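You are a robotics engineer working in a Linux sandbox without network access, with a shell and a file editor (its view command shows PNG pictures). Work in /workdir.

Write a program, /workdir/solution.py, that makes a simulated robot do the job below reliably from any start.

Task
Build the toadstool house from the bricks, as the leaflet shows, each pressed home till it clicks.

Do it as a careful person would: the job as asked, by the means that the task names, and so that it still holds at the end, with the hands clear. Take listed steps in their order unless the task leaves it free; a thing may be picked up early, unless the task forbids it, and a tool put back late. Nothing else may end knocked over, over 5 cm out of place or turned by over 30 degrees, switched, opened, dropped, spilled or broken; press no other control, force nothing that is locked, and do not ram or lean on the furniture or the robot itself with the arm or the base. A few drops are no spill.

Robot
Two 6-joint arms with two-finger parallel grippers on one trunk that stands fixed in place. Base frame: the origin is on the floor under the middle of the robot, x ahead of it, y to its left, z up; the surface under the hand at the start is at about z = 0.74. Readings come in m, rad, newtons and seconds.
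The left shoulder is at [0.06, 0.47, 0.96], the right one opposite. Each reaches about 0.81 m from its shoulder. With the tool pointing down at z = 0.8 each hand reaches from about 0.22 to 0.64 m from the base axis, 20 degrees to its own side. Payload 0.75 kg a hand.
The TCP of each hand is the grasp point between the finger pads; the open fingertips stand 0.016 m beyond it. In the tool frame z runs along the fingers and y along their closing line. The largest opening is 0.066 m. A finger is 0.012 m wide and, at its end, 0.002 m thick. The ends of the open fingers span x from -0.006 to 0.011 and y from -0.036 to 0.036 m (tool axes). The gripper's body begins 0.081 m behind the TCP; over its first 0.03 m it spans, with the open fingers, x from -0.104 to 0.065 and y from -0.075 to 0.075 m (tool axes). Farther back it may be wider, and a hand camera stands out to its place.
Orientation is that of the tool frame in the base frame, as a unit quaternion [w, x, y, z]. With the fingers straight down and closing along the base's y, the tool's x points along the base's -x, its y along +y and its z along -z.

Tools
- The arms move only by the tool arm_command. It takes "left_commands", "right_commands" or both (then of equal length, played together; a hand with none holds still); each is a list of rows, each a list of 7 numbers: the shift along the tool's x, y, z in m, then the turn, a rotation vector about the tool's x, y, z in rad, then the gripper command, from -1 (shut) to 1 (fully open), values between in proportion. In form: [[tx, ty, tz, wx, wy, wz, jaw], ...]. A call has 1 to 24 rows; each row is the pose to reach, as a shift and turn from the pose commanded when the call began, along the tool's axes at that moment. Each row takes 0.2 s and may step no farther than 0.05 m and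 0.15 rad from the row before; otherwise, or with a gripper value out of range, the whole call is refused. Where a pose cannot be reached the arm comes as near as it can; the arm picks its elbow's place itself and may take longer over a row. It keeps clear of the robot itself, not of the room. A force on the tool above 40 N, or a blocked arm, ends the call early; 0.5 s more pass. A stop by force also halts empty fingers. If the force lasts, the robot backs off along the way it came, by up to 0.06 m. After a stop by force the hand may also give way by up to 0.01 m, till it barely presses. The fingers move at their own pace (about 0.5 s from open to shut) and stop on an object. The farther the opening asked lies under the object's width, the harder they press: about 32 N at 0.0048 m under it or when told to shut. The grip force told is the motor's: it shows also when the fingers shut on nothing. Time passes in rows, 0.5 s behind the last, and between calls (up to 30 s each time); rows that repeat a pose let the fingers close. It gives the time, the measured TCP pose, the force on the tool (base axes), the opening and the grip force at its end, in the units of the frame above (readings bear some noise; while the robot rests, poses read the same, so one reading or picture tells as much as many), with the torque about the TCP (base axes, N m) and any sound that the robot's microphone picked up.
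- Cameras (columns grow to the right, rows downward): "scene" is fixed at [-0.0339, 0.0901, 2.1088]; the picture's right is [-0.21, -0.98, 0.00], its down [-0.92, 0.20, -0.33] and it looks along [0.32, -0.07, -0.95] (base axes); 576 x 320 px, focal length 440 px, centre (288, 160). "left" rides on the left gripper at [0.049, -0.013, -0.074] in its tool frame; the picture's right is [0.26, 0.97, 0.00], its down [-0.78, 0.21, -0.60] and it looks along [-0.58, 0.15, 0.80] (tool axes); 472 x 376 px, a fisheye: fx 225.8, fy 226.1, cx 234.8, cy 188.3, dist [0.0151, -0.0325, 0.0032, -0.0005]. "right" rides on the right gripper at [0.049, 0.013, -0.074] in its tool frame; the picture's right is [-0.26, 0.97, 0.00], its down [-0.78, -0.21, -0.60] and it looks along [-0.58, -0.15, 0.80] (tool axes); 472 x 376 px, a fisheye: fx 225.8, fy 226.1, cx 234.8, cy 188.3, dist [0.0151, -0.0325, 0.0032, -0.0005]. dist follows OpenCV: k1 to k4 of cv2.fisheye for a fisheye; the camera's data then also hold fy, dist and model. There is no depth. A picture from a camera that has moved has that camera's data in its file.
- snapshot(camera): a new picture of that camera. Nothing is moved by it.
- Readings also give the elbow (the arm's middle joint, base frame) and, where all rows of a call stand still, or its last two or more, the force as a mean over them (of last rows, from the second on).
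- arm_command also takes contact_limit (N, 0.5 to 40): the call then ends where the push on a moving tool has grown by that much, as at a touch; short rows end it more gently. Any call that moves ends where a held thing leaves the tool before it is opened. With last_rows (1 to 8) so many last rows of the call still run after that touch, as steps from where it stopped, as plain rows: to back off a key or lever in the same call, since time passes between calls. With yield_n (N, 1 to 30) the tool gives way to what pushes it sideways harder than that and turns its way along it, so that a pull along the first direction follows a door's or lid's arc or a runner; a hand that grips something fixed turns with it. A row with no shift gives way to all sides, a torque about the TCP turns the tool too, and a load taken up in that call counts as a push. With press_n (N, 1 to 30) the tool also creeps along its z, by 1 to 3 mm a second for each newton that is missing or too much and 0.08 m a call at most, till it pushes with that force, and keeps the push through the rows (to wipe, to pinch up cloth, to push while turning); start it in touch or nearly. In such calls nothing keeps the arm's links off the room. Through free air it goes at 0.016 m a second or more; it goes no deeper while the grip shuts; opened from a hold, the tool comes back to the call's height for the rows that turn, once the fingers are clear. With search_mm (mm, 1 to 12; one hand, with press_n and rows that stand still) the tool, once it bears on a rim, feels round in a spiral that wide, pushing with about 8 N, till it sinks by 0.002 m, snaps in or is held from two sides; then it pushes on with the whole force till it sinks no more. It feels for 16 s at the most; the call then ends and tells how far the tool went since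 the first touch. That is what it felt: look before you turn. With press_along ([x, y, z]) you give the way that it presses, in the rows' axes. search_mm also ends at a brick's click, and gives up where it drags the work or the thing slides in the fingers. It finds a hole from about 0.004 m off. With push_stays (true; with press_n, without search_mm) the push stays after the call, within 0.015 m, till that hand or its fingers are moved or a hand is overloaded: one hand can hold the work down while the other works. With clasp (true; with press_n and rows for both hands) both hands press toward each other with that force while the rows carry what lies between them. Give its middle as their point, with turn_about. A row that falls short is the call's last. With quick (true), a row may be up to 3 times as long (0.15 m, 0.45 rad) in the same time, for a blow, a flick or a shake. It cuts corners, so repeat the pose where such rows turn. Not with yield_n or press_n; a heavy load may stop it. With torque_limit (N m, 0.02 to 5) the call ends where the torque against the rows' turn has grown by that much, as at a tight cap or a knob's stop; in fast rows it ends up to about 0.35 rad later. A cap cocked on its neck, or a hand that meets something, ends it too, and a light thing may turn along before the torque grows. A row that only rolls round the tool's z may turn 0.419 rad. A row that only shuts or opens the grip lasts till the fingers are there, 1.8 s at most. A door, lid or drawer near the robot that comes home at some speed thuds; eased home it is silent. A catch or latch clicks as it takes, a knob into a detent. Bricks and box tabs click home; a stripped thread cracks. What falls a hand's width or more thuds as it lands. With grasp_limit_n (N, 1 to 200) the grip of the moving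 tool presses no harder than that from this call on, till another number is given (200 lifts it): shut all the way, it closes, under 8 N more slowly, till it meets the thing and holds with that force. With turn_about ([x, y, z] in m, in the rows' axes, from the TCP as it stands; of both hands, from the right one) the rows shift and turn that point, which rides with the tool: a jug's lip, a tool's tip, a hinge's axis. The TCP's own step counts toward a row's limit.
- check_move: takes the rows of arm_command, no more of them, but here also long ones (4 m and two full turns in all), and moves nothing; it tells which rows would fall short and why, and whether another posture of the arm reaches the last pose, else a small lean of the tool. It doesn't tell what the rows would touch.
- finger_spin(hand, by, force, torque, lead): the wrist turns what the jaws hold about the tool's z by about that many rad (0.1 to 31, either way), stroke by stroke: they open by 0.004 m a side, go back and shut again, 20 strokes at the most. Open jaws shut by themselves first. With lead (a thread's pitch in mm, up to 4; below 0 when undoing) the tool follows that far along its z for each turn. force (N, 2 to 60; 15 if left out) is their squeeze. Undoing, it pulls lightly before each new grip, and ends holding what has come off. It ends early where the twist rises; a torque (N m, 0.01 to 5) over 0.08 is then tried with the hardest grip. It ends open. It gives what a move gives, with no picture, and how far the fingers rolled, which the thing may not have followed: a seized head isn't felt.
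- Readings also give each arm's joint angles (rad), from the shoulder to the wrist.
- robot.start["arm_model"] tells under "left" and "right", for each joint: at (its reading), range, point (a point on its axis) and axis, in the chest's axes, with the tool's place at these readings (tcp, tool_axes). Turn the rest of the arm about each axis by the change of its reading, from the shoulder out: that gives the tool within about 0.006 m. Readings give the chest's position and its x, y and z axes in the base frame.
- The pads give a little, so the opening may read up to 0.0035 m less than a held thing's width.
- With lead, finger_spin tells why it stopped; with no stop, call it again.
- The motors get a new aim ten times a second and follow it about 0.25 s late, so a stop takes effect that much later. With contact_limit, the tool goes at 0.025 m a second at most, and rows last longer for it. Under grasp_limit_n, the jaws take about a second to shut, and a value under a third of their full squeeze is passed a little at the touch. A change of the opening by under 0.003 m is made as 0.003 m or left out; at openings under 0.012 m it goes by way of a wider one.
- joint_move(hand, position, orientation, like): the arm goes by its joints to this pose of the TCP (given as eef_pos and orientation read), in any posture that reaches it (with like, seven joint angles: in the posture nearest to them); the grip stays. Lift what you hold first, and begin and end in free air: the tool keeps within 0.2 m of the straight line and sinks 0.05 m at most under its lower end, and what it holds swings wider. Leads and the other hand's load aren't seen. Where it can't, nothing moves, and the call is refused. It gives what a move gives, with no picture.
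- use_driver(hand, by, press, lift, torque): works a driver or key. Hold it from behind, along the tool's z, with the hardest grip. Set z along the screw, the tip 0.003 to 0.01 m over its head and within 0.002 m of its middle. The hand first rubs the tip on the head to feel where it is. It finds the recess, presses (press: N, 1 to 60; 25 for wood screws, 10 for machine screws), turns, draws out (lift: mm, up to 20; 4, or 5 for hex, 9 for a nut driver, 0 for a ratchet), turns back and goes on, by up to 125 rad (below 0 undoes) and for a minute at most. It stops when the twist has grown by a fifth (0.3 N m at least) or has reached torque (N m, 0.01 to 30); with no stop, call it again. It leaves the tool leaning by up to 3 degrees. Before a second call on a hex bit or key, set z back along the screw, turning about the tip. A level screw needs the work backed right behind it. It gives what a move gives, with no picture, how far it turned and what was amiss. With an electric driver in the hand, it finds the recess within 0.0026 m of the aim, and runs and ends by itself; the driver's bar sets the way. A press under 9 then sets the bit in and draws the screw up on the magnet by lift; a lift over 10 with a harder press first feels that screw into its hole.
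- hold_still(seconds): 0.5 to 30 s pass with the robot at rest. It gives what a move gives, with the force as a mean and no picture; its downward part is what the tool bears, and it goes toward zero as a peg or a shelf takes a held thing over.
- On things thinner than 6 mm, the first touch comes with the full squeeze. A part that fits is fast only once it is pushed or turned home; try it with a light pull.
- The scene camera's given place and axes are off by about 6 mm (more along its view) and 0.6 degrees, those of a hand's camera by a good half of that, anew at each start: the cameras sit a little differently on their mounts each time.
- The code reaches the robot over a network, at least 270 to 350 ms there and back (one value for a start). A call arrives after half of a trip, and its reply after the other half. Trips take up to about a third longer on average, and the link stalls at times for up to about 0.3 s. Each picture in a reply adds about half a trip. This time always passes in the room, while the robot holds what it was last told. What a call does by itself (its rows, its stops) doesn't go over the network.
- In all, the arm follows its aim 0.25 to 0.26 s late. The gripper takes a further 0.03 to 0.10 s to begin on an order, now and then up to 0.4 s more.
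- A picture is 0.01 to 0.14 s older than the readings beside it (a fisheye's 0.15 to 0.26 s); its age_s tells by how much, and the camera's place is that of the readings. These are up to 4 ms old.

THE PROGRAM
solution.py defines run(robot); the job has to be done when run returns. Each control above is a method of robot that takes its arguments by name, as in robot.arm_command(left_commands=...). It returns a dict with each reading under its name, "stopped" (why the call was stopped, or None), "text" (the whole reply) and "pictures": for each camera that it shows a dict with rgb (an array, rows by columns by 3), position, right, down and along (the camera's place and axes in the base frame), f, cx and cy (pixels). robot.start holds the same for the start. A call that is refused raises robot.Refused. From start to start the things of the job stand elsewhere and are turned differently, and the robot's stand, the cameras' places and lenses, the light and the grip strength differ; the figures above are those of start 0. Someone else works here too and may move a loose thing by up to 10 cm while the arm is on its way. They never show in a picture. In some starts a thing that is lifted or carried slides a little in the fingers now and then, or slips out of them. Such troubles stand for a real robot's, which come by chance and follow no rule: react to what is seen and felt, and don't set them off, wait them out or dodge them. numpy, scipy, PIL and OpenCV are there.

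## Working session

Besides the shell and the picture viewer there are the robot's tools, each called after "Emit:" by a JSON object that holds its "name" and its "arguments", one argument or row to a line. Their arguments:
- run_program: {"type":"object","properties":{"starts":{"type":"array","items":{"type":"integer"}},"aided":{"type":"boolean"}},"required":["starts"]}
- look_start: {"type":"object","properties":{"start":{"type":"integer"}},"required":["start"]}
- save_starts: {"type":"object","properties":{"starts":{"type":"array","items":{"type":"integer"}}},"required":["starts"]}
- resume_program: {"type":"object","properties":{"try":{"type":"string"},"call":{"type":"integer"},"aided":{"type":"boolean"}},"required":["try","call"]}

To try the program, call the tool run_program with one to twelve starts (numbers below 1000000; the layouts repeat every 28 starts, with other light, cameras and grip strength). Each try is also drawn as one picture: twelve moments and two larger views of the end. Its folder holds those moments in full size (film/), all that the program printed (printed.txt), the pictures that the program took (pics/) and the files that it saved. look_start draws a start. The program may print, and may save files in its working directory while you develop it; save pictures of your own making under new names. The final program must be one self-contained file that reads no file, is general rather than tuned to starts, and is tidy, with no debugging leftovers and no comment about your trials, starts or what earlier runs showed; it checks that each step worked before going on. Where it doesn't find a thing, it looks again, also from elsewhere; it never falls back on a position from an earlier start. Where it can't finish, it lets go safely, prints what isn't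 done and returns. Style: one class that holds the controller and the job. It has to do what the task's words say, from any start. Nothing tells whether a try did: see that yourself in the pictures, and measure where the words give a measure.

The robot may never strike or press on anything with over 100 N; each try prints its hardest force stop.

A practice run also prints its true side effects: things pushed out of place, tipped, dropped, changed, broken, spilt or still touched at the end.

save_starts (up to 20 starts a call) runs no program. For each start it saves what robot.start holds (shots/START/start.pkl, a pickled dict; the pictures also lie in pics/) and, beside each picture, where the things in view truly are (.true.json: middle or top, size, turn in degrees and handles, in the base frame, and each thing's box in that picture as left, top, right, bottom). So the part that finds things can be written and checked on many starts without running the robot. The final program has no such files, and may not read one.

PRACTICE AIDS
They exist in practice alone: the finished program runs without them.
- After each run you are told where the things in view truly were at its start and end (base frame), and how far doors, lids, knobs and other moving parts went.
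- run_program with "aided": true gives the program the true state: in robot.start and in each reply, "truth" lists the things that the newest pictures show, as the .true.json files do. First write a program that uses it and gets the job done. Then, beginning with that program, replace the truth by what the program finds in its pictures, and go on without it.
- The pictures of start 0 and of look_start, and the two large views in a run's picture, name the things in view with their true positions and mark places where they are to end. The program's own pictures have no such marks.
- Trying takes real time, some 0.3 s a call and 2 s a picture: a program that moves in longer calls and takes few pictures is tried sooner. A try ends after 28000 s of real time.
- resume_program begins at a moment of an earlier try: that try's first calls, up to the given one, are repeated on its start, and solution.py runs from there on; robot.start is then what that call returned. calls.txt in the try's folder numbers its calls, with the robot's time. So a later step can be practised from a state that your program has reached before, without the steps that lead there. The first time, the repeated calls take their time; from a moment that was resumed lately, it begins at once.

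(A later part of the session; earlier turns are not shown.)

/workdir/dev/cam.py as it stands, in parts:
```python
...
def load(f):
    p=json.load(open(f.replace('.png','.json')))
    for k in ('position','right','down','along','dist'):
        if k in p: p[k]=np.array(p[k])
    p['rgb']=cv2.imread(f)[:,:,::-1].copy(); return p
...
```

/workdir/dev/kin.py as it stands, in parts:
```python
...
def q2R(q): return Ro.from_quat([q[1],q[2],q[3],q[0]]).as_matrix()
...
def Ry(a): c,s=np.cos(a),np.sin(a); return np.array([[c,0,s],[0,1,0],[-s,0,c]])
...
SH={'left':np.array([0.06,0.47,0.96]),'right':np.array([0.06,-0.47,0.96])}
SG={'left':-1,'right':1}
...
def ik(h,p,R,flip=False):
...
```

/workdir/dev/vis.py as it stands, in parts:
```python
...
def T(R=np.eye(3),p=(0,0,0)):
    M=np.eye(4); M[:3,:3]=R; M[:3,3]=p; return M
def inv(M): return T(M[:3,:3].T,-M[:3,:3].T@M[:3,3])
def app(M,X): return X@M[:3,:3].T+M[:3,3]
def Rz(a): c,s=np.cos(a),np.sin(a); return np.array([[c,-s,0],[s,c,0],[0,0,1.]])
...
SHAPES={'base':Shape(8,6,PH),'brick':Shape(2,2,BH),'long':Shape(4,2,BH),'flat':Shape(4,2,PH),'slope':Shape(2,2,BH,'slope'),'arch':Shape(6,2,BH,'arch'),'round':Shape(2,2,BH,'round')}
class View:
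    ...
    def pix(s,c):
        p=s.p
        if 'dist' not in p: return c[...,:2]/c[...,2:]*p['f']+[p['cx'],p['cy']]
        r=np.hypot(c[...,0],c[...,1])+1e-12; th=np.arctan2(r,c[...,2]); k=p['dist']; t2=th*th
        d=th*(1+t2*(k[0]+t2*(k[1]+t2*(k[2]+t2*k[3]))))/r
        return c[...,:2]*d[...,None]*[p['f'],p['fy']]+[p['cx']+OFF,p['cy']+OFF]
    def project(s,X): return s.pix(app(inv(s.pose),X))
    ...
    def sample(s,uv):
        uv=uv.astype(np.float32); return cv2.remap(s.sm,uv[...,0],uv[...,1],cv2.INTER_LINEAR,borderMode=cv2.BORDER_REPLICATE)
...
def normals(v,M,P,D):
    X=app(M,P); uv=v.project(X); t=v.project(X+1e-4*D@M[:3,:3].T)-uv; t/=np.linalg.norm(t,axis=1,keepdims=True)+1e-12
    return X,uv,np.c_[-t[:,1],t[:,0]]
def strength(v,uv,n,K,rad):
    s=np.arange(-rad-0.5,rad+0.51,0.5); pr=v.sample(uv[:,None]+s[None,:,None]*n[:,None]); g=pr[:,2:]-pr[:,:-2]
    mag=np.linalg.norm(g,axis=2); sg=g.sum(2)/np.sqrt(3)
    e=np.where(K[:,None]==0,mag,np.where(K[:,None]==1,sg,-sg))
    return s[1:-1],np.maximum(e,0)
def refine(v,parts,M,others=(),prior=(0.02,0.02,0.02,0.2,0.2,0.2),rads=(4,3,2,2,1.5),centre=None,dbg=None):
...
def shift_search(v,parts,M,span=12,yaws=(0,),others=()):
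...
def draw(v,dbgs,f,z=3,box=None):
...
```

```bash
cd /workdir; python3 -c "import matplotlib; print(matplotlib.__version__)"; cat > /tmp/a.py <<'E'
import sys; sys.path.insert(0,'dev')
from vis import *
from kin import *
import pickle,time
np.set_printoptions(precision=1,suppress=True,linewidth=220)
L=pickle.load(open('runs/007_start16/log.pkl','rb'))
h='right'
st=pickle.load(open('shots/16/start.pkl','rb'))
C=T(q2R(st[h+'_orientation']),st[h+'_eef_pos'])
M0=T(Rz(np.radians(-150)),[0.321,-0.119,0.74]); parts=[(SHAPES['base'],np.eye(4))]
Mp=None; k=0; P0=T(np.diag([-1.,1,-1]),[0.34,-0.119,0.8]); q0=ik(h,P0[:3,3],P0[:3,:3])
for l in L:
    if l[0]=='arm_command' and h+'_commands' in l[1]:
        r=l[1][h+'_commands'][-1]; C=C@T(Ro.from_rotvec(r[3:6]).as_matrix(),r[:3]); st=l[2]
        qc=ik(h,C[:3,3],C[:3,:3]); A=T(q2R(st[h+'_orientation']),st[h+'_eef_pos']); q=ik(h,A[:3,3],A[:3,:3])
        ix=[0,1,3,4,5,6]
        if k%2==0 or k>110: print(k,'cmd',(C[:3,3]-P0[:3,3])*1e3,'act',(A[:3,3]-P0[:3,3])*1e3,'q',(q-q0)[ix]*1e3,'qc-q',(qc-q)[ix]*1e3,st[h+'_wrist_force'])
        k+=1
    if l[0]=='pic':
        v=View(l[3])
        if Mp is None:
            M,sc=shift_search(v,parts,M0,span=14,yaws=np.radians([-4,-2,0,2,4])); M,q,_=refine(v,parts,M,rads=(6,4,4,3,2,2,1.5)); Mp=M
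        d={}; M,q,_=refine(v,parts,Mp,dbg=d); E=M0@inv(M); tcp=np.array(l[4][h+'_eef_pos'])
        print('      PIC q%.2f'%q,np.round(np.degrees(Ro.from_matrix(E[:3,:3]).as_rotvec())*17.45,1),(app(E,tcp)-tcp)*1000)
draw(v,[d],'/tmp/a.png',2)
E
python3 /tmp/a.py
```

```text
0 cmd [ 0.7 -0.7  0.3] act [ 2.5  3.8 10.9] q [  0.4 -16.9 -13.6   1.5  16.1  -0.5] qc-q [ -1.4  16.2  13.7  -5.1 -15.2   1.6] [1.4, 2.5, 2.1]
      PIC q0.53 [  6.4  71.3 -47. ] [ 5.3  4.3 -1.1]
2 cmd [ -0.3  -4.7 -10.6] act [-0.1 -1.7 -2.9] q [-1.6  3.   6.5 -1.6 -8.   1.3] qc-q [-2.5 16.1  2.1 -3.6 -5.  -2.2] [-0.9, -0.1, 1.8]
4 cmd [  2.7  -4.7 -10.6] act [ 1.1 -3.4 -5.7] q [-6.4 10.1  4.9 -0.8 -7.8 -3.9] qc-q [-3.  13.8 -5.6 -4.5 -0.7 -2.2] [-5.4, -5.9, 1.2]
6 cmd [  5.7  -4.7 -10.6] act [ 4.5 -3.6 -5.8] q [-12.5  15.5  -4.9  -0.9  -3.4 -10. ] qc-q [-2.  13.4 -5.3 -4.5 -0.6 -1.2] [-6.8, -6.9, 0.7]
      PIC q0.53 [  9.5  76.6 -45. ] [ 5.6  4.3 -1.1]
8 cmd [  5.7  -4.7 -10.6] act [ 6.6 -3.  -5.3] q [-15.3  19.1 -14.   -0.9   2.  -12.7] qc-q [ 0.8  9.7  3.8 -4.5 -6.1  1.6] [-3.5, -4.0, 1.0]
10 cmd [  2.7  -4.7 -10.6] act [ 4.7 -2.6 -6. ] q [-10.9  19.  -10.8  -2.5   0.5  -9.4] qc-q [ 1.6  4.9 10.  -2.8 -9.   3.3] [2.8, 2.3, 2.2]
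12 cmd [ -0.3  -4.7 -10.6] act [ 1.5 -2.3 -7.5] q [-5.1 18.9 -4.2 -2.  -3.2 -3.9] qc-q [ 1.   0.2 12.7 -3.2 -9.8  3. ] [2.4, 3.1, 1.2]
      PIC q0.53 [  1.9  74.9 -47.4] [ 5.4  4.4 -1.2]
14 cmd [ -3.3  -4.7 -10.6] act [-2.  -3.  -9.8] q [ -0.1  18.    7.3  -1.6 -11.    0.8] qc-q [ 1.2 -3.7 10.4 -3.6 -6.4  3.5] [4.0, 4.7, 0.0]
16 cmd [ -6.3  -4.7 -10.6] act [ -5.3  -3.7 -11.6] q [  4.9  18.9  13.6  -2.2 -10.9   6.3] qc-q [  1.4  -9.2  13.2  -2.8 -10.8   3.3] [4.2, 4.3, -0.9]
18 cmd [ -9.3  -4.7 -10.6] act [ -8.2  -4.2 -13.5] q [  9.2  18.7  22.1  -1.7 -16.4  10.2] qc-q [  2.5 -13.7  13.7  -3.3  -9.6   4.6] [5.1, 5.5, -1.5]
      PIC q0.51 [  4.2  73.9 -49.1] [ 5.3  4.2 -1. ]
20 cmd [ -9.3  -4.7 -10.6] act [-11.5  -4.9 -15.3] q [ 13.9  17.5  32.4  -1.1 -22.7  14.6] qc-q [ -2.2 -12.5   3.4  -3.9  -3.3   0.2] [1.8, 1.7, -1.4]
22 cmd [ -6.3  -4.7 -10.6] act [ -9.8  -5.7 -14.6] q [  9.8  17.   30.2  -1.2 -20.1  10.6] qc-q [-3.4 -7.4 -3.4 -3.8 -1.6 -1. ] [-2.8, -3.6, -2.7]
24 cmd [ -3.3  -4.7 -10.5] act [ -6.8  -6.1 -13.1] q [  4.1  16.3  25.   -1.8 -17.    5.2] qc-q [-3.  -2.  -7.3 -3.3 -0.3 -0.9] [-3.0, -4.0, -1.1]
      PIC q0.52 [  4.9  71.2 -48.2] [ 4.8  4.5 -1.3]
26 cmd [ -0.3  -4.7 -10.5] act [ -3.1  -4.1 -10.2] q [  0.8  15.7  13.5  -3.1 -13.3   2.8] qc-q [-5.   3.3 -4.9 -2.1  0.4 -3.7] [-4.4, -5.5, -0.9]
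28 cmd [  2.7  -4.7 -10.5] act [ 0.5 -4.6 -8.8] q [-6.7 16.8  5.4 -1.7 -7.8 -5.7] qc-q [-2.6  7.  -6.2 -3.6 -0.6 -0.4] [-5.0, -5.9, 0.8]
30 cmd [  5.7  -4.7 -10.5] act [ 4.1 -3.3 -6. ] q [-11.4  15.8  -4.7  -0.9  -4.  -10.9] qc-q [-3.1 12.9 -5.5 -4.5  0.  -0.3] [-5.8, -7.0, 0.6]
      PIC q0.54 [  5.5  73.8 -47.6] [ 5.   4.5 -1.4]
32 cmd [  5.7  -4.7 -10.5] act [ 6.1 -3.3 -5.5] q [-14.2  17.4  -9.9  -2.8  -1.6 -10.4] qc-q [-0.3 11.2 -0.2 -2.5 -2.3 -0.8] [-2.4, -2.9, 1.6]
34 cmd [  2.7  -4.7 -10.5] act [ 4.7 -2.4 -5.8] q [-11.2  18.2 -10.1  -0.9  -1.  -10.6] qc-q [ 1.8  5.6  9.4 -4.4 -7.4  4.6] [3.2, 1.4, 1.4]
36 cmd [ -0.3  -4.7 -10.5] act [ 2.  -2.8 -7.5] q [-6.7 18.7 -3.8 -2.  -3.3 -5.4] qc-q [ 2.5  0.2 12.4 -3.2 -9.5  4.5] [3.1, 4.0, 0.6]
      PIC q0.52 [  7.2  72.7 -46.2] [ 5.5  4.4 -1.2]
38 cmd [ -1.8  -3.2 -10.5] act [-0.7 -2.2 -8.4] q [-1.3 18.9 -0.2 -1.6 -4.3 -2.3] qc-q [ 1.8  0.7  7.6 -3.5 -8.   6. ] [2.3, 2.9, 0.7]
40 cmd [ -1.8  -0.2 -10.5] act [-1.8 -1.1 -8.4] q [ 2.2 19.3 -1.1 -1.5 -3.8  1.1] qc-q [ 2.5  6.3 -3.1 -3.5 -2.8  6.7] [-4.7, -6.5, -0.1]
42 cmd [ -1.8   2.8 -10.5] act [-0.8  2.8 -5.8] q [  5.7  18.3 -10.4  -1.1  -3.6   4.4] qc-q [ 3.1 13.4 -5.6 -3.8  2.5  7.4] [-5.3, -7.7, 0.9]
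      PIC q0.53 [  2.8  74.7 -46.9] [ 5.4  4.  -1.5]
44 cmd [ -1.8   2.8 -10.5] act [-0.9  4.5 -5.5] q [  8.2  21.1 -16.8  -1.1   0.1   6.9] qc-q [ 0.6 10.6  0.9 -3.8 -1.2  5. ] [-3.4, -5.1, 0.7]
46 cmd [ -1.8  -0.2 -10.5] act [-0.6  4.1 -5.7] q [  7.1  21.1 -16.1  -1.1  -0.7   7.8] qc-q [-2.4  4.4 11.9 -3.9 -6.   0. ] [2.8, 3.4, 2.8]
48 cmd [ -1.8  -3.2 -10.5] act [-2.2  0.  -8.9] q [ 4.4 21.9 -4.  -1.5 -3.6  5.3] qc-q [-3.8 -2.4 11.3 -3.6 -8.6 -1.5] [2.9, 4.3, 0.1]
      PIC q0.51 [  3.6  71.8 -47.6] [ 5.3  4.3 -1.3]
50 cmd [ -1.8  -6.2 -10.4] act [ -2.3  -3.5 -11.4] q [ 0.1 22.1  6.4 -2.7 -9.8  1.8] qc-q [-3.8 -8.6 12.5 -2.5 -7.9 -2.2] [3.9, 5.7, -0.1]
52 cmd [ -1.8  -9.2 -10.5] act [ -3.   -7.8 -14.3] q [ -5.   21.5  20.3  -2.1 -17.4  -3.6] qc-q [ -2.9 -13.9   9.9  -3.2  -5.7  -0.9] [5.2, 7.0, -1.9]
54 cmd [ -1.8 -12.2 -10.5] act [ -3.6 -11.5 -16.6] q [ -9.4  21.   31.3  -1.5 -22.3  -8.5] qc-q [ -2.8 -19.3  10.2  -3.9  -6.2  -0.3] [5.4, 6.1, -2.3]
      PIC q0.50 [  2.   73.3 -49.8] [ 5.3  4.9 -1. ]
56 cmd [ -1.8 -12.2 -10.5] act [ -3.5 -13.  -17.4] q [-11.2  20.8  35.3  -3.2 -24.6  -7.2] qc-q [ -1.  -19.    6.1  -2.3  -4.   -1.6] [2.0, 2.4, -2.9]
58 cmd [ -1.8  -9.2 -10.4] act [ -3.5 -12.4 -16.4] q [-10.9  19.   34.3  -1.6 -23.3  -9.9] qc-q [  3.  -11.5  -4.1  -3.8   0.2   5.4] [-3.4, -3.7, -2.9]
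60 cmd [ -1.8  -6.2 -10.4] act [ -2.4  -8.6 -13.5] q [ -7.1  19.2  21.3  -2.2 -16.1  -7.7] qc-q [ 3.5 -5.7 -2.4 -3.  -1.5  7.4] [-3.8, -4.6, -1.8]
      PIC q0.52 [  4.9  73.4 -47.3] [ 5.2  4.2 -1.1]
62 cmd [ -1.8  -3.2 -10.4] act [ -2.   -4.8 -11.1] q [ -2.2  19.4  10.3  -2.8 -11.   -2.5] qc-q [ 2.8 -0.  -3.  -2.3 -1.   6.2] [-4.5, -6.5, -0.3]
64 cmd [ -1.8  -0.2 -10.4] act [-1.4 -0.9 -8. ] q [ 2.6 17.4  0.8 -3.9 -7.9  3. ] qc-q [ 2.1  8.  -5.  -1.1  1.4  4.8] [-4.7, -6.4, 0.8]
66 cmd [ -1.8   2.8 -10.4] act [-0.4  3.4 -5.3] q [  6.3  20.  -15.7  -2.7   1.6   6. ] qc-q [ 2.4 11.5 -0.3 -2.2 -2.4  5.8] [-5.9, -7.0, 1.5]
      PIC q0.51 [  3.9  73.3 -46.3] [ 5.4  4.3 -1.2]
68 cmd [ -1.8   2.8 -10.4] act [-0.6  5.  -5.4] q [  8.9  23.2 -21.3  -2.7   4.    8.5] qc-q [-0.1  8.3  5.3 -2.3 -4.9  3.3] [-1.5, -1.2, 0.8]
70 cmd [ -1.8  -0.2 -10.4] act [-0.7  4.4 -5.8] q [  8.8  23.4 -20.   -4.2   4.1  11.3] qc-q [ -4.1   2.   15.8  -0.8 -10.6  -3.5] [1.4, 3.9, 1.9]
72 cmd [ -1.8  -3.2 -10.4] act [-0.7  0.  -8.3] q [ 2.4 22.5 -7.5 -3.5 -1.8  4.6] qc-q [ -1.9  -3.1  14.9  -1.6 -10.2  -0.9] [3.6, 5.2, 0.4]
      PIC q0.51 [  2.3  74.5 -48.3] [ 5.5  4.2 -1.2]
74 cmd [-1.8 -4.7 -8.9] act [ -1.8  -1.8 -10.1] q [ 2.3 23.  -0.9 -4.7 -4.6  5.2] qc-q [-3.8 -9.8 13.5 -0.5 -6.5 -3.5] [3.9, 6.3, -1.2]
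76 cmd [-1.8 -4.7 -5.9] act [ -2.5  -2.6 -10.7] q [ 1.7 22.2  3.3 -2.7 -6.7  3.4] qc-q [ -3.2 -15.1   8.3  -2.4   2.8  -1.8] [4.0, 5.2, -3.0]
78 cmd [-1.8 -4.7 -2.9] act [ -3.6  -4.1 -10.3] q [ 1.1 21.   4.  -1.5  2.2  2. ] qc-q [ -2.6 -20.1   6.5  -3.6   1.1  -0.4] [2.1, 2.0, -2.4]
      PIC q0.52 [  5.2  74.8 -48.1] [ 5.2  4.3 -1.1]
80 cmd [-1.8 -4.7 -2.9] act [-3.6 -4.5 -9.8] q [ 1.1 20.   3.9 -3.   4.9  3. ] qc-q [ -2.6 -19.1   6.6  -2.1  -1.6  -1.4] [3.1, 5.7, -3.5]
82 cmd [-1.8 -4.7 -5.9] act [-3.6 -4.6 -9.6] q [ 1.  19.4  4.2 -3.   5.2  2.8] qc-q [ -2.5 -12.2   7.3  -2.1  -9.1  -1.2] [2.2, 2.9, -0.9]
84 cmd [-1.8 -4.6 -8.9] act [-2.4 -3.2 -9.6] q [ 1.2 19.7  3.4 -4.3 -2.8  3.9] qc-q [-2.8 -6.3  8.9 -0.9 -8.2 -2.2] [2.4, 3.1, 1.0]
      PIC q0.51 [  4.5  71.6 -46.4] [ 5.1  4.3 -1.5]
86 cmd [ -1.8  -4.6 -11.9] act [-2.1 -2.5 -9.8] q [  0.7  18.9   5.7  -1.5 -10.2   1.7] qc-q [-2.3  0.7  7.6 -3.6 -8.   0. ] [0.1, 0.6, 0.1]
88 cmd [ -1.8  -4.6 -14.9] act [ -1.3  -1.8 -10.1] q [  0.6  19.3   6.2  -2.4 -16.7   2.1] qc-q [-2.2  6.6  8.  -2.8 -8.6 -0.3] [2.2, 2.9, 1.8]
90 cmd [ -1.8  -4.7 -17.9] act [ -0.6  -1.2 -10.8] q [  0.5  20.2   7.4  -3.2 -24.5   2.5] qc-q [-2.1 11.9  7.6 -2.  -8.  -0.7] [1.1, 2.8, 2.2]
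      PIC q0.53 [  1.1  74.2 -49.4] [ 5.5  4.1 -1.1]
92 cmd [ -1.8  -4.7 -17.9] act [ -0.9  -1.5 -12.7] q [  0.6  23.   10.1  -3.2 -30.    2.6] qc-q [-2.2  9.1  4.9 -2.  -2.4 -0.9] [0.5, 0.1, 1.6]
94 cmd [ -1.8  -4.6 -14.9] act [ -1.2  -2.3 -13. ] q [  0.4  23.8   9.9  -4.4 -26.2   3.2] qc-q [-2.   2.1  4.2 -0.8  0.9 -1.5] [0.9, 0.7, 0.1]
96 cmd [ -1.8  -4.6 -11.9] act [ -2.1  -3.  -12.9] q [  0.   24.3   8.6  -1.6 -18.5   1. ] qc-q [-1.6 -4.6  4.5 -3.6  0.4  0.7] [-0.4, -0.3, -1.5]
      PIC q0.52 [  0.9  69.4 -48.7] [ 5.3  4.4 -1. ]
98 cmd [-1.8 -4.6 -8.9] act [ -2.7  -4.2 -12.7] q [  0.4  23.6   9.1  -4.3 -12.4   3.1] qc-q [ -1.9 -10.2   3.   -0.8   1.5  -1.4] [0.6, 0.7, -2.3]
100 cmd [-1.8 -4.6 -5.9] act [ -3.6  -5.3 -12.3] q [-0.6 22.7  9.3 -1.5 -4.8  0.4] qc-q [ -1.  -15.5   2.   -3.6   1.    1.2] [1.1, 0.5, -2.9]
102 cmd [-1.8 -4.7 -2.9] act [ -4.   -5.9 -11.8] q [-0.3 22.1  8.4 -2.7  1.   1.4] qc-q [ -1.3 -21.1   1.9  -2.4   2.3   0.2] [1.2, 2.4, -3.9]
      PIC q0.50 [ 10.9  76.7 -47.3] [ 5.   4.2 -1.1]
104 cmd [-1.8 -4.7 -2.9] act [ -4.3  -6.4 -10.8] q [-0.7 21.5  5.4 -1.9 10.2  0.4] qc-q [ -0.8 -20.5   4.8  -3.2  -6.8   1.1] [1.4, 1.2, -3.7]
106 cmd [-1.8 -4.6 -5.9] act [ -3.9  -5.8 -10.5] q [-0.3 19.8  7.3 -2.7  4.5  1.3] qc-q [ -1.2 -12.5   3.8  -2.4  -8.2   0.3] [1.4, 2.6, -1.2]
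108 cmd [-1.7 -4.6 -8.9] act [ -2.9  -4.5 -10.2] q [-0.4 18.2  8.9 -2.3 -5.5  1.1] qc-q [-1.2 -4.6  3.  -2.8 -5.3  0.6] [2.2, 1.4, -0.6]
      PIC q0.51 [  7.1  74.4 -48. ] [ 5.3  4.  -1.1]
110 cmd [ -1.7  -4.6 -10.4] act [ -2.7  -2.4 -10.4] q [  0.1  18.4   9.2   3.6 -15.1  -2.1] qc-q [ -4.5  -5.7  10.8  -0.8 -10.7  -4.1] [3.9, 4.9, 0.4]
111 cmd [ -1.7  -4.6 -10.4] act [ -2.9  -2.6 -12.1] q [ -2.7  18.7  16.   12.  -27.1 -10.3] qc-q [ -4.4  -9.9  11.6  -1.1 -10.1  -3.9] [4.7, 6.0, -0.7]
112 cmd [ -1.7  -4.6 -10.4] act [ -3.3  -4.3 -14.2] q [ -7.5  18.   26.3  21.  -38.8 -25. ] qc-q [ -2.5 -13.2   8.7  -1.7  -9.6   2.3] [3.6, 5.5, -2.4]
      PIC q0.55 [  4.5  74.9 -47.9] [ 5.5  4.4 -1.3]
113 cmd [ -1.7  -4.6 -10.4] act [ -2.8  -4.8 -14.1] q [ -9.1  17.6  26.7  21.  -38.7 -26.5] qc-q [  1.9  -8.9   0.8 -10.    1.6  12.3] [1.3, 1.9, -2.1]
114 cmd [ -1.7  -4.6 -10.4] act [ -3.4  -7.4 -14.1] q [ -6.5  17.2  27.5   5.9 -28.1 -12.3] qc-q [ 2.1 -4.5 -7.6 -3.   2.4  6.1] [-3.2, -4.5, -2.3]
115 cmd [ -1.7  -4.6 -10.4] act [ -3.5  -7.4 -13.6] q [ -6.5  17.4  24.9   6.3 -23.  -12.4] qc-q [  4.9  -0.7 -12.6 -11.3   8.7  14.1] [-3.1, -4.5, -2.5]
116 cmd [ -1.7  -4.6 -10.4] act [ -3.5  -6.2 -11.4] q [  0.8  16.6  17.   -9.5 -11.4   4.7] qc-q [  0.3   4.2 -12.4  -3.3   8.6   4.6] [-3.6, -6.0, -1.6]
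117 cmd [ -1.7  -4.6 -10.4] act [ -3.2  -5.9 -10. ] q [  2.4  17.3   9.9 -14.1  -0.3   9.1] qc-q [  1.5   7.7 -13.   -6.3   9.    7.6] [-3.8, -6.1, -0.4]
118 cmd [ -1.7  -4.6 -10.4] act [-2.  -4.8 -6.9] q [  4.   18.4  -5.2 -19.9  20.1  14.1] qc-q [ 2.6 10.8 -5.6 -7.8  0.2  9.7] [-5.5, -7.7, 0.5]
      PIC q0.51 [  5.8  76.2 -46.1] [ 4.9  4.3 -1.1]
119 cmd [ -1.7  -4.6 -10.4] act [-1.6 -3.4 -6.5] q [  4.3  17.9  -6.1 -17.3  15.6  14.7] qc-q [-0.4  7.1  3.1 -3.1 -6.9  1.9] [-0.4, -0.4, 2.0]
120 cmd [ -1.7  -4.6 -10.4] act [-1.3 -1.8 -7.1] q [  3.9  18.   -4.1 -11.7   4.2   7.1] qc-q [-2.8  2.8  8.7 -1.1 -7.   2.3] [2.9, 3.6, 0.1]
121 cmd [ -1.7  -4.6 -10.4] act [-1.8 -2.6 -9. ] q [ 1.9 18.5  3.1 -6.7 -5.3  0. ] qc-q [-3.5 -1.8  9.2  1.6 -9.   1.8] [3.4, 4.8, 0.5]
122 cmd [ -1.7  -4.6 -10.4] act [ -2.3  -2.3 -11.4] q [  0.4  19.2  11.8   1.2 -22.6  -6.3] qc-q [-4.8 -6.5  8.1  1.6 -3.1  0.4] [2.8, 5.7, -1.1]
123 cmd [ -1.7  -4.6 -10.4] act [ -2.7  -2.9 -12.8] q [ -3.4  18.4  19.5  11.7 -33.2  -6.8] qc-q [-3.8 -9.7  8.1 -0.8 -4.  -7.1] [4.3, 6.0, -1.1]
124 cmd [ -1.7  -4.6 -10.4] act [ -2.8  -3.  -13.7] q [ -5.7  18.2  23.7  18.7 -40.6 -15.7] qc-q [ -4.3 -13.3  11.3   0.7  -7.9  -6.6] [4.7, 7.3, -2.2]
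      PIC q0.53 [  3.5  73.8 -49. ] [ 5.6  4.3 -1.5]
125 cmd [ -1.7  -4.6 -10.4] act [ -2.7  -3.3 -13.7] q [ -5.8  18.6  23.1  17.  -38.7 -14.6] qc-q [-1.4 -9.8  4.5 -6.1  1.6  0.7] [1.7, 2.7, -2.7]
126 cmd [ -1.7  -4.6 -10.4] act [ -3.6  -5.3 -13.4] q [ -6.2  17.   24.8  14.4 -30.2 -15.3] qc-q [  1.8  -4.3  -4.8 -11.7   4.4   9.5] [-2.3, -2.4, -1.4]
127 cmd [ -1.7  -4.6 -10.4] act [ -3.3  -6.3 -12.3] q [ -2.1  16.9  20.4  -2.8 -18.5  -0.3] qc-q [ 0.5 -0.2 -8.  -2.4  4.1  2.4] [-2.5, -5.3, -1.9]
128 cmd [ -1.7  -4.6 -10.4] act [ -3.6  -5.4 -11.2] q [ -2.9  17.   15.4   4.7 -11.5  -3.9] qc-q [-2.1  2.9 -9.2 -0.1  6.2 -3.6] [-4.4, -4.7, -1.2]
129 cmd [ -1.7  -4.6 -10.4] act [-3.2 -4.2 -9.1] q [-3.3 17.   6.5  8.6 -0.  -6.7] qc-q [ -5.1   6.2  -6.4   5.6   4.  -10.3] [-5.8, -6.0, -0.3]
130 cmd [ -1.7  -4.6 -10.4] act [-3.  -3.6 -7.6] q [ -7.3  15.7   2.7  21.    5.5 -18.1] qc-q [-4.6 10.9 -8.9  2.7  7.8 -8. ] [-5.4, -6.0, 0.8]
      PIC q0.50 [  6.6  69.3 -48.1] [ 4.9  4.6 -0.9]
131 cmd [ -1.7  -4.6 -10.4] act [-2.2 -3.7 -7.7] q [ -8.2  17.8  -0.9  19.3   8.6 -22. ] qc-q [-0.2  5.4  1.  -5.  -4.6  5. ] [-2.7, -2.3, 0.9]
132 cmd [ -1.7  -4.6 -10.4] act [ 0.1 -2.9 -7.5] q [ -7.4  16.5   0.6   8.9  -3.5 -14.9] qc-q [ 2.4  3.5  5.7 -4.4 -1.7  7.3] [4.0, 3.7, 1.1]
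133 cmd [ -1.7  -4.6 -10.4] act [-0.1 -3.  -7.7] q [ -7.2  16.3   1.6   9.   -4.5 -14.7] qc-q [  5.6   0.4  10.7 -14.2  -9.9  16.7] [4.2, 3.6, 0.6]
134 cmd [ -1.7  -4.6 -10.4] act [ -0.7  -3.8 -10.7] q [ -3.2  17.5  12.2  -2.4 -20.9  -3.7] qc-q [  5.2  -3.9   6.2 -12.8  -2.5  15.5] [5.0, 4.4, 0.4]
135 cmd [ -1.7  -4.6 -10.4] act [ -0.3  -4.8 -11.7] q [ -0.7  16.6  18.2 -15.7 -29.1   5.2] qc-q [ 6.2 -6.2  6.3 -9.8 -3.2 16.7] [4.5, 4.1, -0.2]
136 cmd [ -1.7  -4.6 -10.4] act [ -0.9  -3.7 -11.7] q [  5.8  17.   17.6 -26.9 -30.5  20.8] qc-q [  3.3  -9.6  12.8  -9.  -10.7  11.4] [5.5, 5.7, -1.0]
      PIC q0.52 [  3.8  75.7 -47.9] [ 5.6  3.8 -1.7]
137 cmd [ -1.7  -4.6 -10.4] act [ -1.4  -3.2 -11.5] q [  5.4  17.2  16.2 -21.3 -28.5  18.8] qc-q [ 0.1 -6.8  8.2 -4.2 -3.8  3. ] [1.9, 2.9, -0.6]
138 cmd [ -1.7  -4.6 -10.4] act [ -3.   -3.9 -11.6] q [  5.7  16.2  18.6 -16.8 -24.7  14.2] qc-q [-3.7 -2.6 -0.2  1.5  1.3 -2.5] [0.0, 0.3, -0.9]
139 cmd [ -1.7  -4.6 -10.4] act [ -3.1  -4.1 -11.5] q [  2.4  15.7  19.1  -7.6 -24.1   3.1] qc-q [-3.9  1.  -6.8  2.3  9.8 -1.3] [-0.1, -0.3, -1.1]
140 cmd [ -1.7  -4.6 -10.4] act [ -4.2  -5.3 -10.7] q [ -3.1  16.5  14.3   8.6  -7.3 -14.4] qc-q [-1.9  3.4 -8.  -4.   2.1  6.6] [-3.6, -4.5, -1.5]
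141 cmd [ -1.7  -4.6 -10.4] act [-3.5 -3.5 -7.9] q [ -2.5  16.1   3.1  10.5   5.5 -12.9] qc-q [-6.   7.1 -3.   3.8 -1.6 -4.4] [-5.0, -5.8, -0.4]
142 cmd [ -1.7  -4.6 -10.4] act [-3.8 -4.2 -7.6] q [ -8.2  16.    2.2  25.   11.2 -29.4] qc-q [-3.7 10.5 -8.3 -1.3  2.1  2.9] [-6.1, -5.6, 1.0]
      PIC q0.52 [  6.1  72.6 -47.3] [ 5.1  4.9 -0.8]
143 cmd [ -1.7  -4.6 -10.4] act [-2.8 -3.1 -7.3] q [ -8.2  16.3   0.3  24.3   7.2 -29. ] qc-q [ -0.3   7.   -0.2 -10.1  -3.2  11.7] [-0.4, 0.2, 0.6]
144 cmd [ -1.7  -4.6 -10.4] act [-1.7 -3.9 -7.5] q [ -6.   15.9   1.7  10.    4.3 -18.2] qc-q [ 1.   4.   4.5 -5.4 -9.5 10.2] [0.2, 0.1, 0.9]
145 cmd [ -1.7  -4.6 -10.4] act [-0.3 -3.4 -8.9] q [ -4.8  16.5   6.4   1.5 -11.6 -11.7] qc-q [ 3.2  0.2  5.9 -6.8 -2.6 13.4] [4.3, 3.8, 0.8]
146 cmd [ -1.7  -4.6 -10.4] act [-0.4 -3.5 -9.1] q [ -4.7  16.6   7.1   1.5 -12.4 -11.6] qc-q [ 3.2  0.2  5.1 -6.9 -1.8  3.5] [3.3, 4.5, -1.3]
147 cmd [ -1.7  -4.6 -10.4] act [-0.6 -3.5 -9.2] q [ -1.8  16.7   7.2  -5.7 -12.1 -14.3] qc-q [ 0.4  0.   5.   0.1 -2.1 -3.7] [1.8, 0.9, -0.4]
148 cmd [ -1.7  -4.6 -10.4] act [-1.  -3.4 -9.3] q [ -1.6  17.1   6.9  -3.8 -10.9 -31.3] qc-q [ 0.3 -0.4  5.4 -1.9 -3.3  3.4] [-0.3, -1.1, 0.0]
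      PIC q0.52 [  1.   73.4 -48.1] [ 5.5  4.3 -1.3]
149 cmd [ -1.7  -4.6 -10.4] act [-1.4 -2.8 -9.6] q [ -1.3  16.7   8.9  -0.5 -15.7 -22.9] qc-q [-0.2  0.   3.4 -5.   1.4  4.9] [1.0, 1.7, 0.1]
150 cmd [ -1.7  -4.6 -10.4] act [-1.7 -3.2 -9.6] q [ -0.7  16.3   9.8  -2.1 -14.6 -19.4] qc-q [-0.7  0.5  2.4 -3.3  0.3 11.3] [-1.3, -1.8, 0.3]
151 cmd [ -1.7  -4.6 -10.4] act [-1.3 -3.4 -9.6] q [ -1.2  17.3   7.8  -3.6 -12.   -1. ] qc-q [-0.3 -0.6  4.4 -1.7 -2.2  2.7] [0.7, -0.1, -0.5]
152 cmd [ -1.7  -4.6 -10.4] act [-1.8 -3.5 -9.6] q [ -1.2  17.    8.5  -1.6 -11.1  -2.2] qc-q [-0.4 -0.2  3.7 -3.5 -3.  13.7] [-0.8, -2.1, -0.9]
153 cmd [ -1.7  -4.6 -10.4] act [ -1.5  -3.3 -10. ] q [ -1.3  17.2   9.7  -1.9 -15.4  13.9] qc-q [-0.3 -0.4  2.5 -3.1  1.2  7.5] [3.6, 4.6, -0.5]
154 cmd [ -1.7  -4.6 -10.4] act [ -2.1  -3.7 -10. ] q [ -1.5  16.1  11.9   0.1 -15.2  14.4] qc-q [-0.2  0.7  0.3 -4.9  1.  16.9] [-0.5, -0.9, -0.8]
      PIC q0.50 [  7.6  68.4 -46.8] [ 5.1  4.2 -1.3]
155 cmd [ -1.7  -4.6 -10.4] act [-2.1 -3.7 -9.9] q [ -1.5  15.9  11.8   0.1 -14.9  14.4] qc-q [-0.1  0.9  0.3 -5.1  0.8  7. ] [-1.0, -0.4, -0.4]
156 cmd [ -1.7  -4.6 -10.4] act [ -1.6  -3.4 -10. ] q [ -2.   17.5   9.2   0.1 -13.9  10. ] qc-q [ 0.4 -0.7  3.  -5.2 -0.2  1.6] [2.1, 2.2, 0.5]
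157 cmd [ -1.7  -4.6 -10.4] act [-1.3 -3.8 -9.6] q [ -1.1  15.9  10.6  -5.5 -14.6   8.3] qc-q [-0.4  0.9  1.6  0.2  0.4 -6.6] [0.7, -1.3, -0.2]
158 cmd [ -1.7  -4.6 -10.4] act [-1.8 -4.1 -9.8] q [ -1.4  17.    9.4  -3.3 -10.4  -9.4] qc-q [-0.  -0.2  2.9 -2.2 -3.8  1.3] [-2.0, -2.8, -0.4]
159 cmd [ -1.7  -4.6 -10.4] act [-1.3 -3.8 -9.8] q [ -1.7  16.9   9.5  -3.7 -13.3 -11.5] qc-q [ 0.3 -0.2  2.8 -2.  -1.  -6.5] [2.6, 3.1, 0.3]
160 cmd [ -1.7  -4.6 -10.4] act [-2.2 -4.2 -9.9] q [ -0.8  16.3  11.1  -3.5 -11.5 -28.6] qc-q [-0.5  0.4  1.2 -2.3 -2.8  0.9] [-1.9, -2.6, -0.6]
      PIC q0.52 [  6.2  74.8 -48.1] [ 5.4  4.2 -1.2]
161 cmd [ -1.7  -4.6 -10.4] act [-1.3 -3.8 -9.8] q [ -1.7  16.9   9.5  -3.8 -13.3 -21.4] qc-q [ 0.3 -0.2  2.8 -1.8 -0.9  3.4] [3.3, 3.5, 0.8]
162 cmd [ -1.7  -4.6 -10.4] act [-2.1 -4.1 -9.8] q [ -0.9  16.5  10.3  -3.4 -10.9 -20.8] qc-q [-0.6  0.3  1.9 -2.1 -3.3 12.6] [-3.3, -4.0, -0.1]
163 cmd [ -1.7  -4.6 -10.4] act [-1.8 -3.9 -9.8] q [ -0.5  16.7   9.8  -5.2 -11.9   0.7] qc-q [-1.1  0.   2.4 -0.1 -2.3  0.9] [0.9, -0.1, 0.7]
      PIC q0.52 [  6.9  72.7 -47. ] [ 5.2  4.1 -1.3]Traceback (most recent call last):
  File "<string>", line 1, in <module>
    import matplotlib; print(matplotlib.__version__)
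    ^^^^^^^^^^^^^^^^^
ModuleNotFoundError: No module named 'matplotlib'
```

```bash
cd /workdir; cat >> dev/kin.py <<'E'
def jac(h,q):
    s=SG[h]; z=np.array([0,0,1.]); y=np.array([0,1.,0])
    R1=Rz(s*q[0]); R2=R1@Ry(q[1]); pe=SH[h]+R2@[0.0595,0,0.3]; R4=R2@Ry(q[3]); pw=pe+R4@[0,0,L2]
    R5=R4@Rz(s*q[4]); R6=R5@Ry(q[5]); p=pw+R6@[0,0,L3]
    ax=[s*z,R1@y,R1@y,s*R4@z,R5@y,s*R6@z]; pt=[SH[h],SH[h],pe,pw,pw,pw]
    return np.array([np.r_[np.cross(a,p-o),a] for a,o in zip(ax,pt)]).T
IX=[0,1,3,4,5,6]
E
cat > /tmp/a.py <<'E'
import sys; sys.path.insert(0,'dev')
from vis import *
from kin import *
import pickle,time
np.set_printoptions(precision=2,suppress=True,linewidth=220)
L=pickle.load(open('runs/007_start16/log.pkl','rb'))
h='right'
st=pickle.load(open('shots/16/start.pkl','rb'))
C=T(q2R(st[h+'_orientation']),st[h+'_eef_pos']); D=[];TA=[];DQ=[];qp=None;JQ=[]
for l in L:
    if l[0]=='arm_command' and h+'_commands' in l[1]:
        r=l[1][h+'_commands'][-1]; C=C@T(Ro.from_rotvec(r[3:6]).as_matrix(),r[:3]); st=l[2]
        qc=ik(h,C[:3,3],C[:3,:3]); A=T(q2R(st[h+'_orientation']),st[h+'_eef_pos']); q=ik(h,A[:3,3],A[:3,:3])
        qj=np.array(st[h+'_joint angles']); JQ.append((qj-q)[IX]); q=qj
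        D.append((qc-q)[IX]); TA.append(jac(h,q).T@np.r_[st[h+'_wrist_force'],st[h+'_moment']]); DQ.append((q-(q if qp is None else qp))[IX]); qp=q
D=np.array(D)[2:];TA=np.array(TA)[2:];DQ=np.array(DQ)[2:]
print('joint reading minus ik',np.mean(JQ,0)*1e3,np.std(JQ,0)*1e3)
for j in range(6):
    k=np.polyfit(D[:,j],TA[:,j],1); print(j,k,np.corrcoef(D[:,j],TA[:,j])[0,1].round(2),'tau range',np.percentile(TA[:,j],[3,97]),'edge+',np.percentile(D[DQ[:,j]>0.0015,j],[15,50,85])*1e3,'edge-',np.percentile(D[DQ[:,j]<-0.0015,j],[15,50,85])*1e3)
E
python3 /tmp/a.py
```

```text
joint reading minus ik [-0.24 -0.45  0.04  0.58  0.74 -1.05] [0.76 0.87 1.08 1.08 1.26 1.26]
0 [-51.17  -0.05] -0.53 tau range [-0.47  0.55] edge+ [1.2  2.23 3.17] edge- [-4.27 -3.14 -1.76]
1 [-2.78  0.11] -0.03 tau range [-1.22  1.65] edge+ [ 5.27 12.31 14.17] edge- [-17.07 -10.02   0.8 ]
2 [-249.92    0.85] -0.89 tau range [-2.54  3.16] edge+ [ 6.35 11.2  13.92] edge- [-7.92 -4.51  0.12]
3 [2.87 0.02] 0.08 tau range [-0.14  0.18] edge+ [-4.44 -1.04  1.98] edge- [-10.78  -5.37  -2.87]
4 [102.64   0.35] 0.5 tau range [-1.41  1.7 ] edge+ [-2.52 -0.54  2.35] edge- [-10.02  -8.07  -2.58]
5 [-1.2   0.01] -0.21 tau range [-0.05  0.06] edge+ [ 4.53  6.22 11.76] edge- [-1.89 -0.67  2.85]
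```

```bash
cd /workdir; cat > /tmp/a.py <<'E'
import sys; sys.path.insert(0,'dev')
from vis import *
import pickle,json
from scipy.optimize import least_squares
np.set_printoptions(precision=1,suppress=True,linewidth=200)
from kin import q2R
obs=[]
for s in range(28):
    d=pickle.load(open(f'shots/{s}/start.pkl','rb'))
    for h in ('left','right'):
        p=d['pictures'][h]; v=View(p); Tt=T(q2R(d[h+'_orientation']),d[h+'_eef_pos']); m=inv(Tt)@v.pose
        z=6; g=cv2.resize(v.img.max(2),None,fx=z,fy=z,interpolation=cv2.INTER_CUBIC)
        o=[]
        for y in (-0.033,0.033):
            c=v.project(app(Tt,np.array([0.002,y,0.016]))); x0,y0=((c-32)*z).astype(int)
            roi=g[y0:y0+64*z,x0:x0+64*z]; thr=(np.percentile(roi,10)+np.percentile(roi,80))/2+5
            mk=(roi<thr).astype(np.uint8); cs,_=cv2.findContours(mk,cv2.RETR_EXTERNAL,cv2.CHAIN_APPROX_NONE); c_=max(cs,key=len)
            ap=cv2.approxPolyDP(c_,1.0*z,True)[:,0]; inner=(ap.min(1)>2)&(ap.max(1)<64*z-3)
            if inner.sum()!=2: break
            idx=np.where(inner)[0]; n=len(ap)
            if idx[1]-idx[0]!=1: idx=idx[::-1]
            pl=ap[[(idx[0]-1)%n,idx[0],idx[1],(idx[1]+1)%n]].astype(float)
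            if pl[1,1]>pl[2,1]: pl=pl[::-1]
            C=c_[:,0].astype(float); ls=[]
            for a,b in zip(pl,pl[1:]):
                u=(b-a)/np.linalg.norm(b-a); t=(C-a)@u; dd=np.abs((C-a)@[-u[1],u[0]]); k=(t>2*z)&(t<np.linalg.norm(b-a)-2*z)&(dd<1.5*z)
                l=cv2.fitLine(C[k].astype(np.float32),cv2.DIST_HUBER,0,.01,.01).ravel(); ls.append(l)
            def ix(a,b): return a[2:]+a[:2]*np.linalg.solve(np.c_[a[:2],-b[:2]],b[2:]-a[2:])[0]
            def pr(a,q): return a[2:]+a[:2]*((q-a[2:])@a[:2])
            c1,c2=ix(ls[0],ls[1]),ix(ls[1],ls[2]); e0=pr(ls[0],pl[0]); e3=pr(ls[2],pl[3])
            e0=c1+(e0-c1)/np.linalg.norm(e0-c1)*25*z; e3=c2+(e3-c2)/np.linalg.norm(e3-c2)*20*z
            o.append((np.array([e0,c1,c2,e3])+[x0,y0]+0.5)/z-0.5)
        if len(o)==2: obs.append((s,h,m,v,np.array(o)))
print(len(obs))
def model(a):
    # a: x top corner, y top corner, x low corner, z tip, up dir (dx,dy), low dir dx, 
    out=[]
    for sg in (-1,1):
        c1=np.array([a[0],sg*a[1],a[3]]); c2=np.array([a[2],sg*a[7],a[3]])
        out.append([c1+np.array([a[4],sg*a[5],-1])*0.015,c1,c2,c2+np.array([a[6],sg*a[8],-1])*0.015])
    return np.array(out)
def res(x):
    a=x[:9]; X=model(a); r=[]
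    for i,(s,h,m,v,o) in enumerate(obs):
        t=x[9+3*i:12+3*i]; uv=v.pix(app(inv(m),X-t))
        r.append((uv[:,1:3]-o[:,1:3]).ravel())
        for f in (0,1):
            for e,c in ((0,1),(3,2)):
                u=o[f,e]-o[f,c]; u/=np.linalg.norm(u); r.append([(uv[f,e]-o[f,c])@[-u[1],u[0]]])
        r.append(t/0.002*0.3)
    r.append([(a[3]-0.016)*1e3,(a[7]-0.033)*3e3,a[8]*10,(a[4]-0.1)*3])
    return np.concatenate(r)
x0=np.r_[0.007,0.033,-0.003,0.016,0.1,0.5,0,0.033,0,np.zeros(3*len(obs))]
r=least_squares(res,x0,loss='soft_l1',f_scale=0.5,x_scale=0.001)
print(model(r.x[:9])[1]*1e3, np.sqrt(np.mean(r.fun**2)),np.median(np.abs(r.fun)))
t=r.x[9:].reshape(-1,3)*1e3; print(t.mean(0),t.std(0),np.abs(t).max(0))
for h in('left','right'): k=[o[1]==h for o in obs]; print(h,t[k].mean(0), np.round(r.fun[:-4].reshape(len(obs),-1)[k].mean(0),1))
E
python3 /tmp/a.py
```

```text
2
[[12.1 42.   1. ]
 [ 9.9 32.9 16. ]
 [-0.7 33.  16. ]
 [-5.6 34.2  1. ]] 0.31835258967883145 0.16238449787736187
[-0.   0.7 -0.6] [0.3 3.5 0.7] [0.3 4.2 1.4]
left [ 0.3 -2.8 -1.4] [-0.1  0.5  0.1 -0.3  0.1 -0.6  0.1  0.3  0.1  0.   0.2  0.1  0.  -0.4 -0.2]
right [-0.3  4.2  0.1] [ 0.1 -0.8 -0.  -0.2  0.3  0.3  0.2  0.3  0.2  0.2  0.1  0.3 -0.   0.6  0. ]
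```

```bash
cd /workdir; python3 - <<'E'
s=open('/tmp/a.py').read()
s=s.replace("""            ap=cv2.approxPolyDP(c_,1.0*z,True)[:,0]; inner=(ap.min(1)>2)&(ap.max(1)<64*z-3)
            if inner.sum()!=2: break""","""            for eps in (1.0,1.3,0.8,1.6):
                ap=cv2.approxPolyDP(c_,eps*z,True)[:,0]; inner=(ap.min(1)>8*z)&(ap.max(1)<56*z)
                if inner.sum()==2: break
            if inner.sum()!=2: break""").replace("thr=(np.percentile(roi,10)+np.percentile(roi,80))/2+5","thr=(np.percentile(roi,15)+np.percentile(roi,80))/2+8")
open('/tmp/a.py','w').write(s)
E
python3 /tmp/a.py
```

```text
19
[[14.3 29.9  1.1]
 [ 8.4 33.1 16.1]
 [-2.  33.1 16.1]
 [-6.8 34.2  1.1]] 3.068929372155672 0.27163044032999273
[-0.2  0.3 -0.7] [2.7 2.5 3.5] [ 6.5  6.  11.4]
left [-0.6  0.2 -1.2] [-1.3 -1.5  1.2 -0.8 -0.  -0.3 -0.1  0.1 -2.8 -1.  -1.6 -0.1 -0.1  0.  -0.2]
right [ 0.6  0.5 -0. ] [ 0.   0.3  0.2  0.2 -2.1 -4.1  0.1 -2.   0.8  0.1  1.3  0.9  0.1  0.1 -0. ]
```

```bash
cd /workdir; cat >> dev/vis.py <<'E'
def finger_pts(F):
    P,D=[],[]
    for sg in (-1,1):
        f=(F*[1,sg,1])[::sg]
        for a,b in zip(f,f[1:]):
            for t in np.linspace(0.15,0.85,8): P.append(a+(b-a)*t); D.append((b-a)/np.linalg.norm(b-a))
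    return np.array(P),np.array(D)
FINGER=np.array([[12.1,42,1],[9,33,16],[-1.5,33,16],[-6,34,1]])*1e-3
def fit_mount(v,Tt,F=None):
    P,D=finger_pts(FINGER if F is None else F)
    g=np.mgrid[-8:8.1:1,-8:8.1:1,-6:6.1:2].reshape(3,-1).T*1e-3
    X,uv,n=normals(v,Tt,P,D)
    uvs=v.project(app(Tt,P[None]+g[:,None]))
    a=v.sample(uvs+2*n).max(2); b=v.sample(uvs-2*n).max(2)
    sc=np.clip(SGN*(a-b),-30,50).mean(1); t=g[sc.argmax()].copy()
    for rad in (3,2,2):
        M=Tt@T(p=t); X,uv,n=normals(v,M,P,D); n=n*SGN
        s,e=strength(v,uv,n,np.ones(len(P)),rad); i=np.clip(e.argmax(1),1,len(s)-2); a=np.arange(len(i))
        l,c,r=e[a,i-1],e[a,i],e[a,i+1]; off=s[i]+np.clip(0.25*(l-r)/np.minimum(l-2*c+r,-1e-6),-.5,.5)
        J=np.stack([((v.project(X+1e-5*d)-uv)*n).sum(1)*1e5 for d in Tt[:3,:3].T],1); dx=np.zeros(3)
        for k in range(4):
            w=c*c/(c*c+100)/(1+((off-J@dx)/0.7)**2); dx=np.linalg.solve(J.T@(J*w[:,None])+np.eye(3)/0.004**2*.25,J.T@(w*off))
        t+=dx
    return t,off-J@dx,w,uv+n*off[:,None],n
SGN=1
E
cat > /tmp/a.py <<'E'
import sys; sys.path.insert(0,'dev')
import vis
from vis import *
import pickle,json
from scipy.optimize import least_squares
np.set_printoptions(precision=1,suppress=True,linewidth=200)
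from kin import q2R
V=[]
for s in range(28):
    d=pickle.load(open(f'shots/{s}/start.pkl','rb'))
    for h in ('left','right'):
        V.append((h,View(d['pictures'][h]),T(q2R(d[h+'_orientation']),d[h+'_eef_pos'])))
for sg in (1,-1):
    vis.SGN=sg; print(sg,np.mean([fit_mount(v,Tt)[2].mean() for h,v,Tt in V[:6]]))
    if sg==1: a=np.mean([fit_mount(v,Tt)[2].mean() for h,v,Tt in V[:6]])
    else: b=np.mean([fit_mount(v,Tt)[2].mean() for h,v,Tt in V[:6]])
vis.SGN=1 if a>b else -1
F=FINGER.copy()
for it in range(3):
    O=[fit_mount(v,Tt,F) for h,v,Tt in V]
    def res(x):
        Fx=F.copy(); Fx[:,:2]=x[:8].reshape(4,2); Fx[1:3,2]=x[8]; P,D=finger_pts(Fx); r=[]
        for i,((h,v,Tt),o) in enumerate(zip(V,O)):
            t=x[9+3*i:12+3*i]; r.append(((v.project(app(Tt,P+t))-o[3])*o[4]).sum(1)*np.sqrt(o[2])); r.append(t/0.003)
        r.append((Fx-F).ravel()*100); r.append([(Fx[2,1]-0.033)*1e4])
        return np.concatenate(r)
    r=least_squares(res,np.r_[F[:,:2].ravel(),F[1,2],np.ravel([o[0] for o in O])],x_scale=1e-3,max_nfev=6)
    F[:,:2]=r.x[:8].reshape(4,2); F[1:3,2]=r.x[8]; t=r.x[9:].reshape(-1,3)*1e3
    print((F*1e3).tolist(),t[::2].mean(0),t[1::2].mean(0),t.std(0),np.abs(t).max(0),np.mean([o[2].mean() for o in O]),np.min([o[2].mean() for o in O]))
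print(np.c_[t[::2],t[1::2]][[0,1,2,3,14,16]])
print(np.mean([o[1] for o in O[::2]],0)); print(np.mean([o[1] for o in O[1::2]],0))
E
python3 /tmp/a.py
```

```text
1 0.7468703386919161
-1 0.10781583538003975
[[10.912162739670148, 44.28045814112502, 1.0], [9.007030352014867, 32.969730954916415, 16.016065608843594], [-1.3110905458398876, 32.95004354498178, 16.016065608843594], [-6.549354444377155, 34.32725057199937, 1.0]] [-0.3 -0.2  1.1] [ 0.3 -0.1 -1.1] [3.4 2.4 3.4] [8.1 6.  9.2] 0.7268604422421904 0.4136346559042043
[[10.940396563408111, 43.49988652853251, 1.0], [9.039573920104676, 32.972346422452254, 16.06186158743643], [-1.2705330686179919, 32.95138795185457, 16.06186158743643], [-6.590834839921306, 34.36461758067041, 1.0]] [-0.3 -0.2  1.1] [ 0.3 -0.1 -1.1] [3.3 2.4 3.4] [8.1 6.  9.1] 0.8032966222517982 0.5074378509002074
[[10.874695067992073, 43.59545259146324, 1.0], [9.064431021718223, 32.97565322266527, 16.069050994812088], [-1.2643644378441794, 32.95085247992244, 16.069050994812088], [-6.593055777496847, 34.375562182558866, 1.0]] [-0.3 -0.2  1.1] [ 0.3 -0.1 -1.1] [3.3 2.4 3.4] [8.2 6.  9.2] 0.8153657455860335 0.5215377736168283
[[-2.9 -1.2  5.4  2.8  4.  -2.2]
 [ 5.1 -3.6 -1.7  0.9 -4.2 -0.1]
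 [-4.9  1.   4.5 -0.3 -2.6  0.7]
 [-1.9 -1.2 -1.4  0.3 -0.5  0.3]
 [-4.4  0.7  4.9  2.4  1.9 -1.4]
 [-3.3  0.7  0.6 -1.   5.9 -2.1]]
[-0.2 -0.2  0.3 -0.   0.  -0.  -0.1  0.1  0.1  0.2  0.1  0.1 -0.   0.   0.1 -0.1  0.4  0.2  0.2  0.1  0.1 -0.  -0.  -0.  -0.  -0.  -0.  -0.2 -0.3 -0.3 -0.3 -0.4 -0.   0.   0.  -0.  -0.1 -0.1 -0.
 -0.   0.   0.1  0.1  0.   0.   0.   0.  -0.1]
[-0.   0.   0.1  0.  -0.   0.  -0.  -0.1 -0.1 -0.1  0.1  0.1  0.   0.1  0.1 -0.  -0.  -0.  -0.  -0.   0.  -0.   0.1  0.  -0.2 -0.1  0.1 -0.1  0.   0.3  0.3  0.1 -0.  -0.   0.   0.1  0.2 -0.  -0.1
  0.2  0.1  0.1  0.2 -0.   0.  -0.1 -0.   0. ]
```

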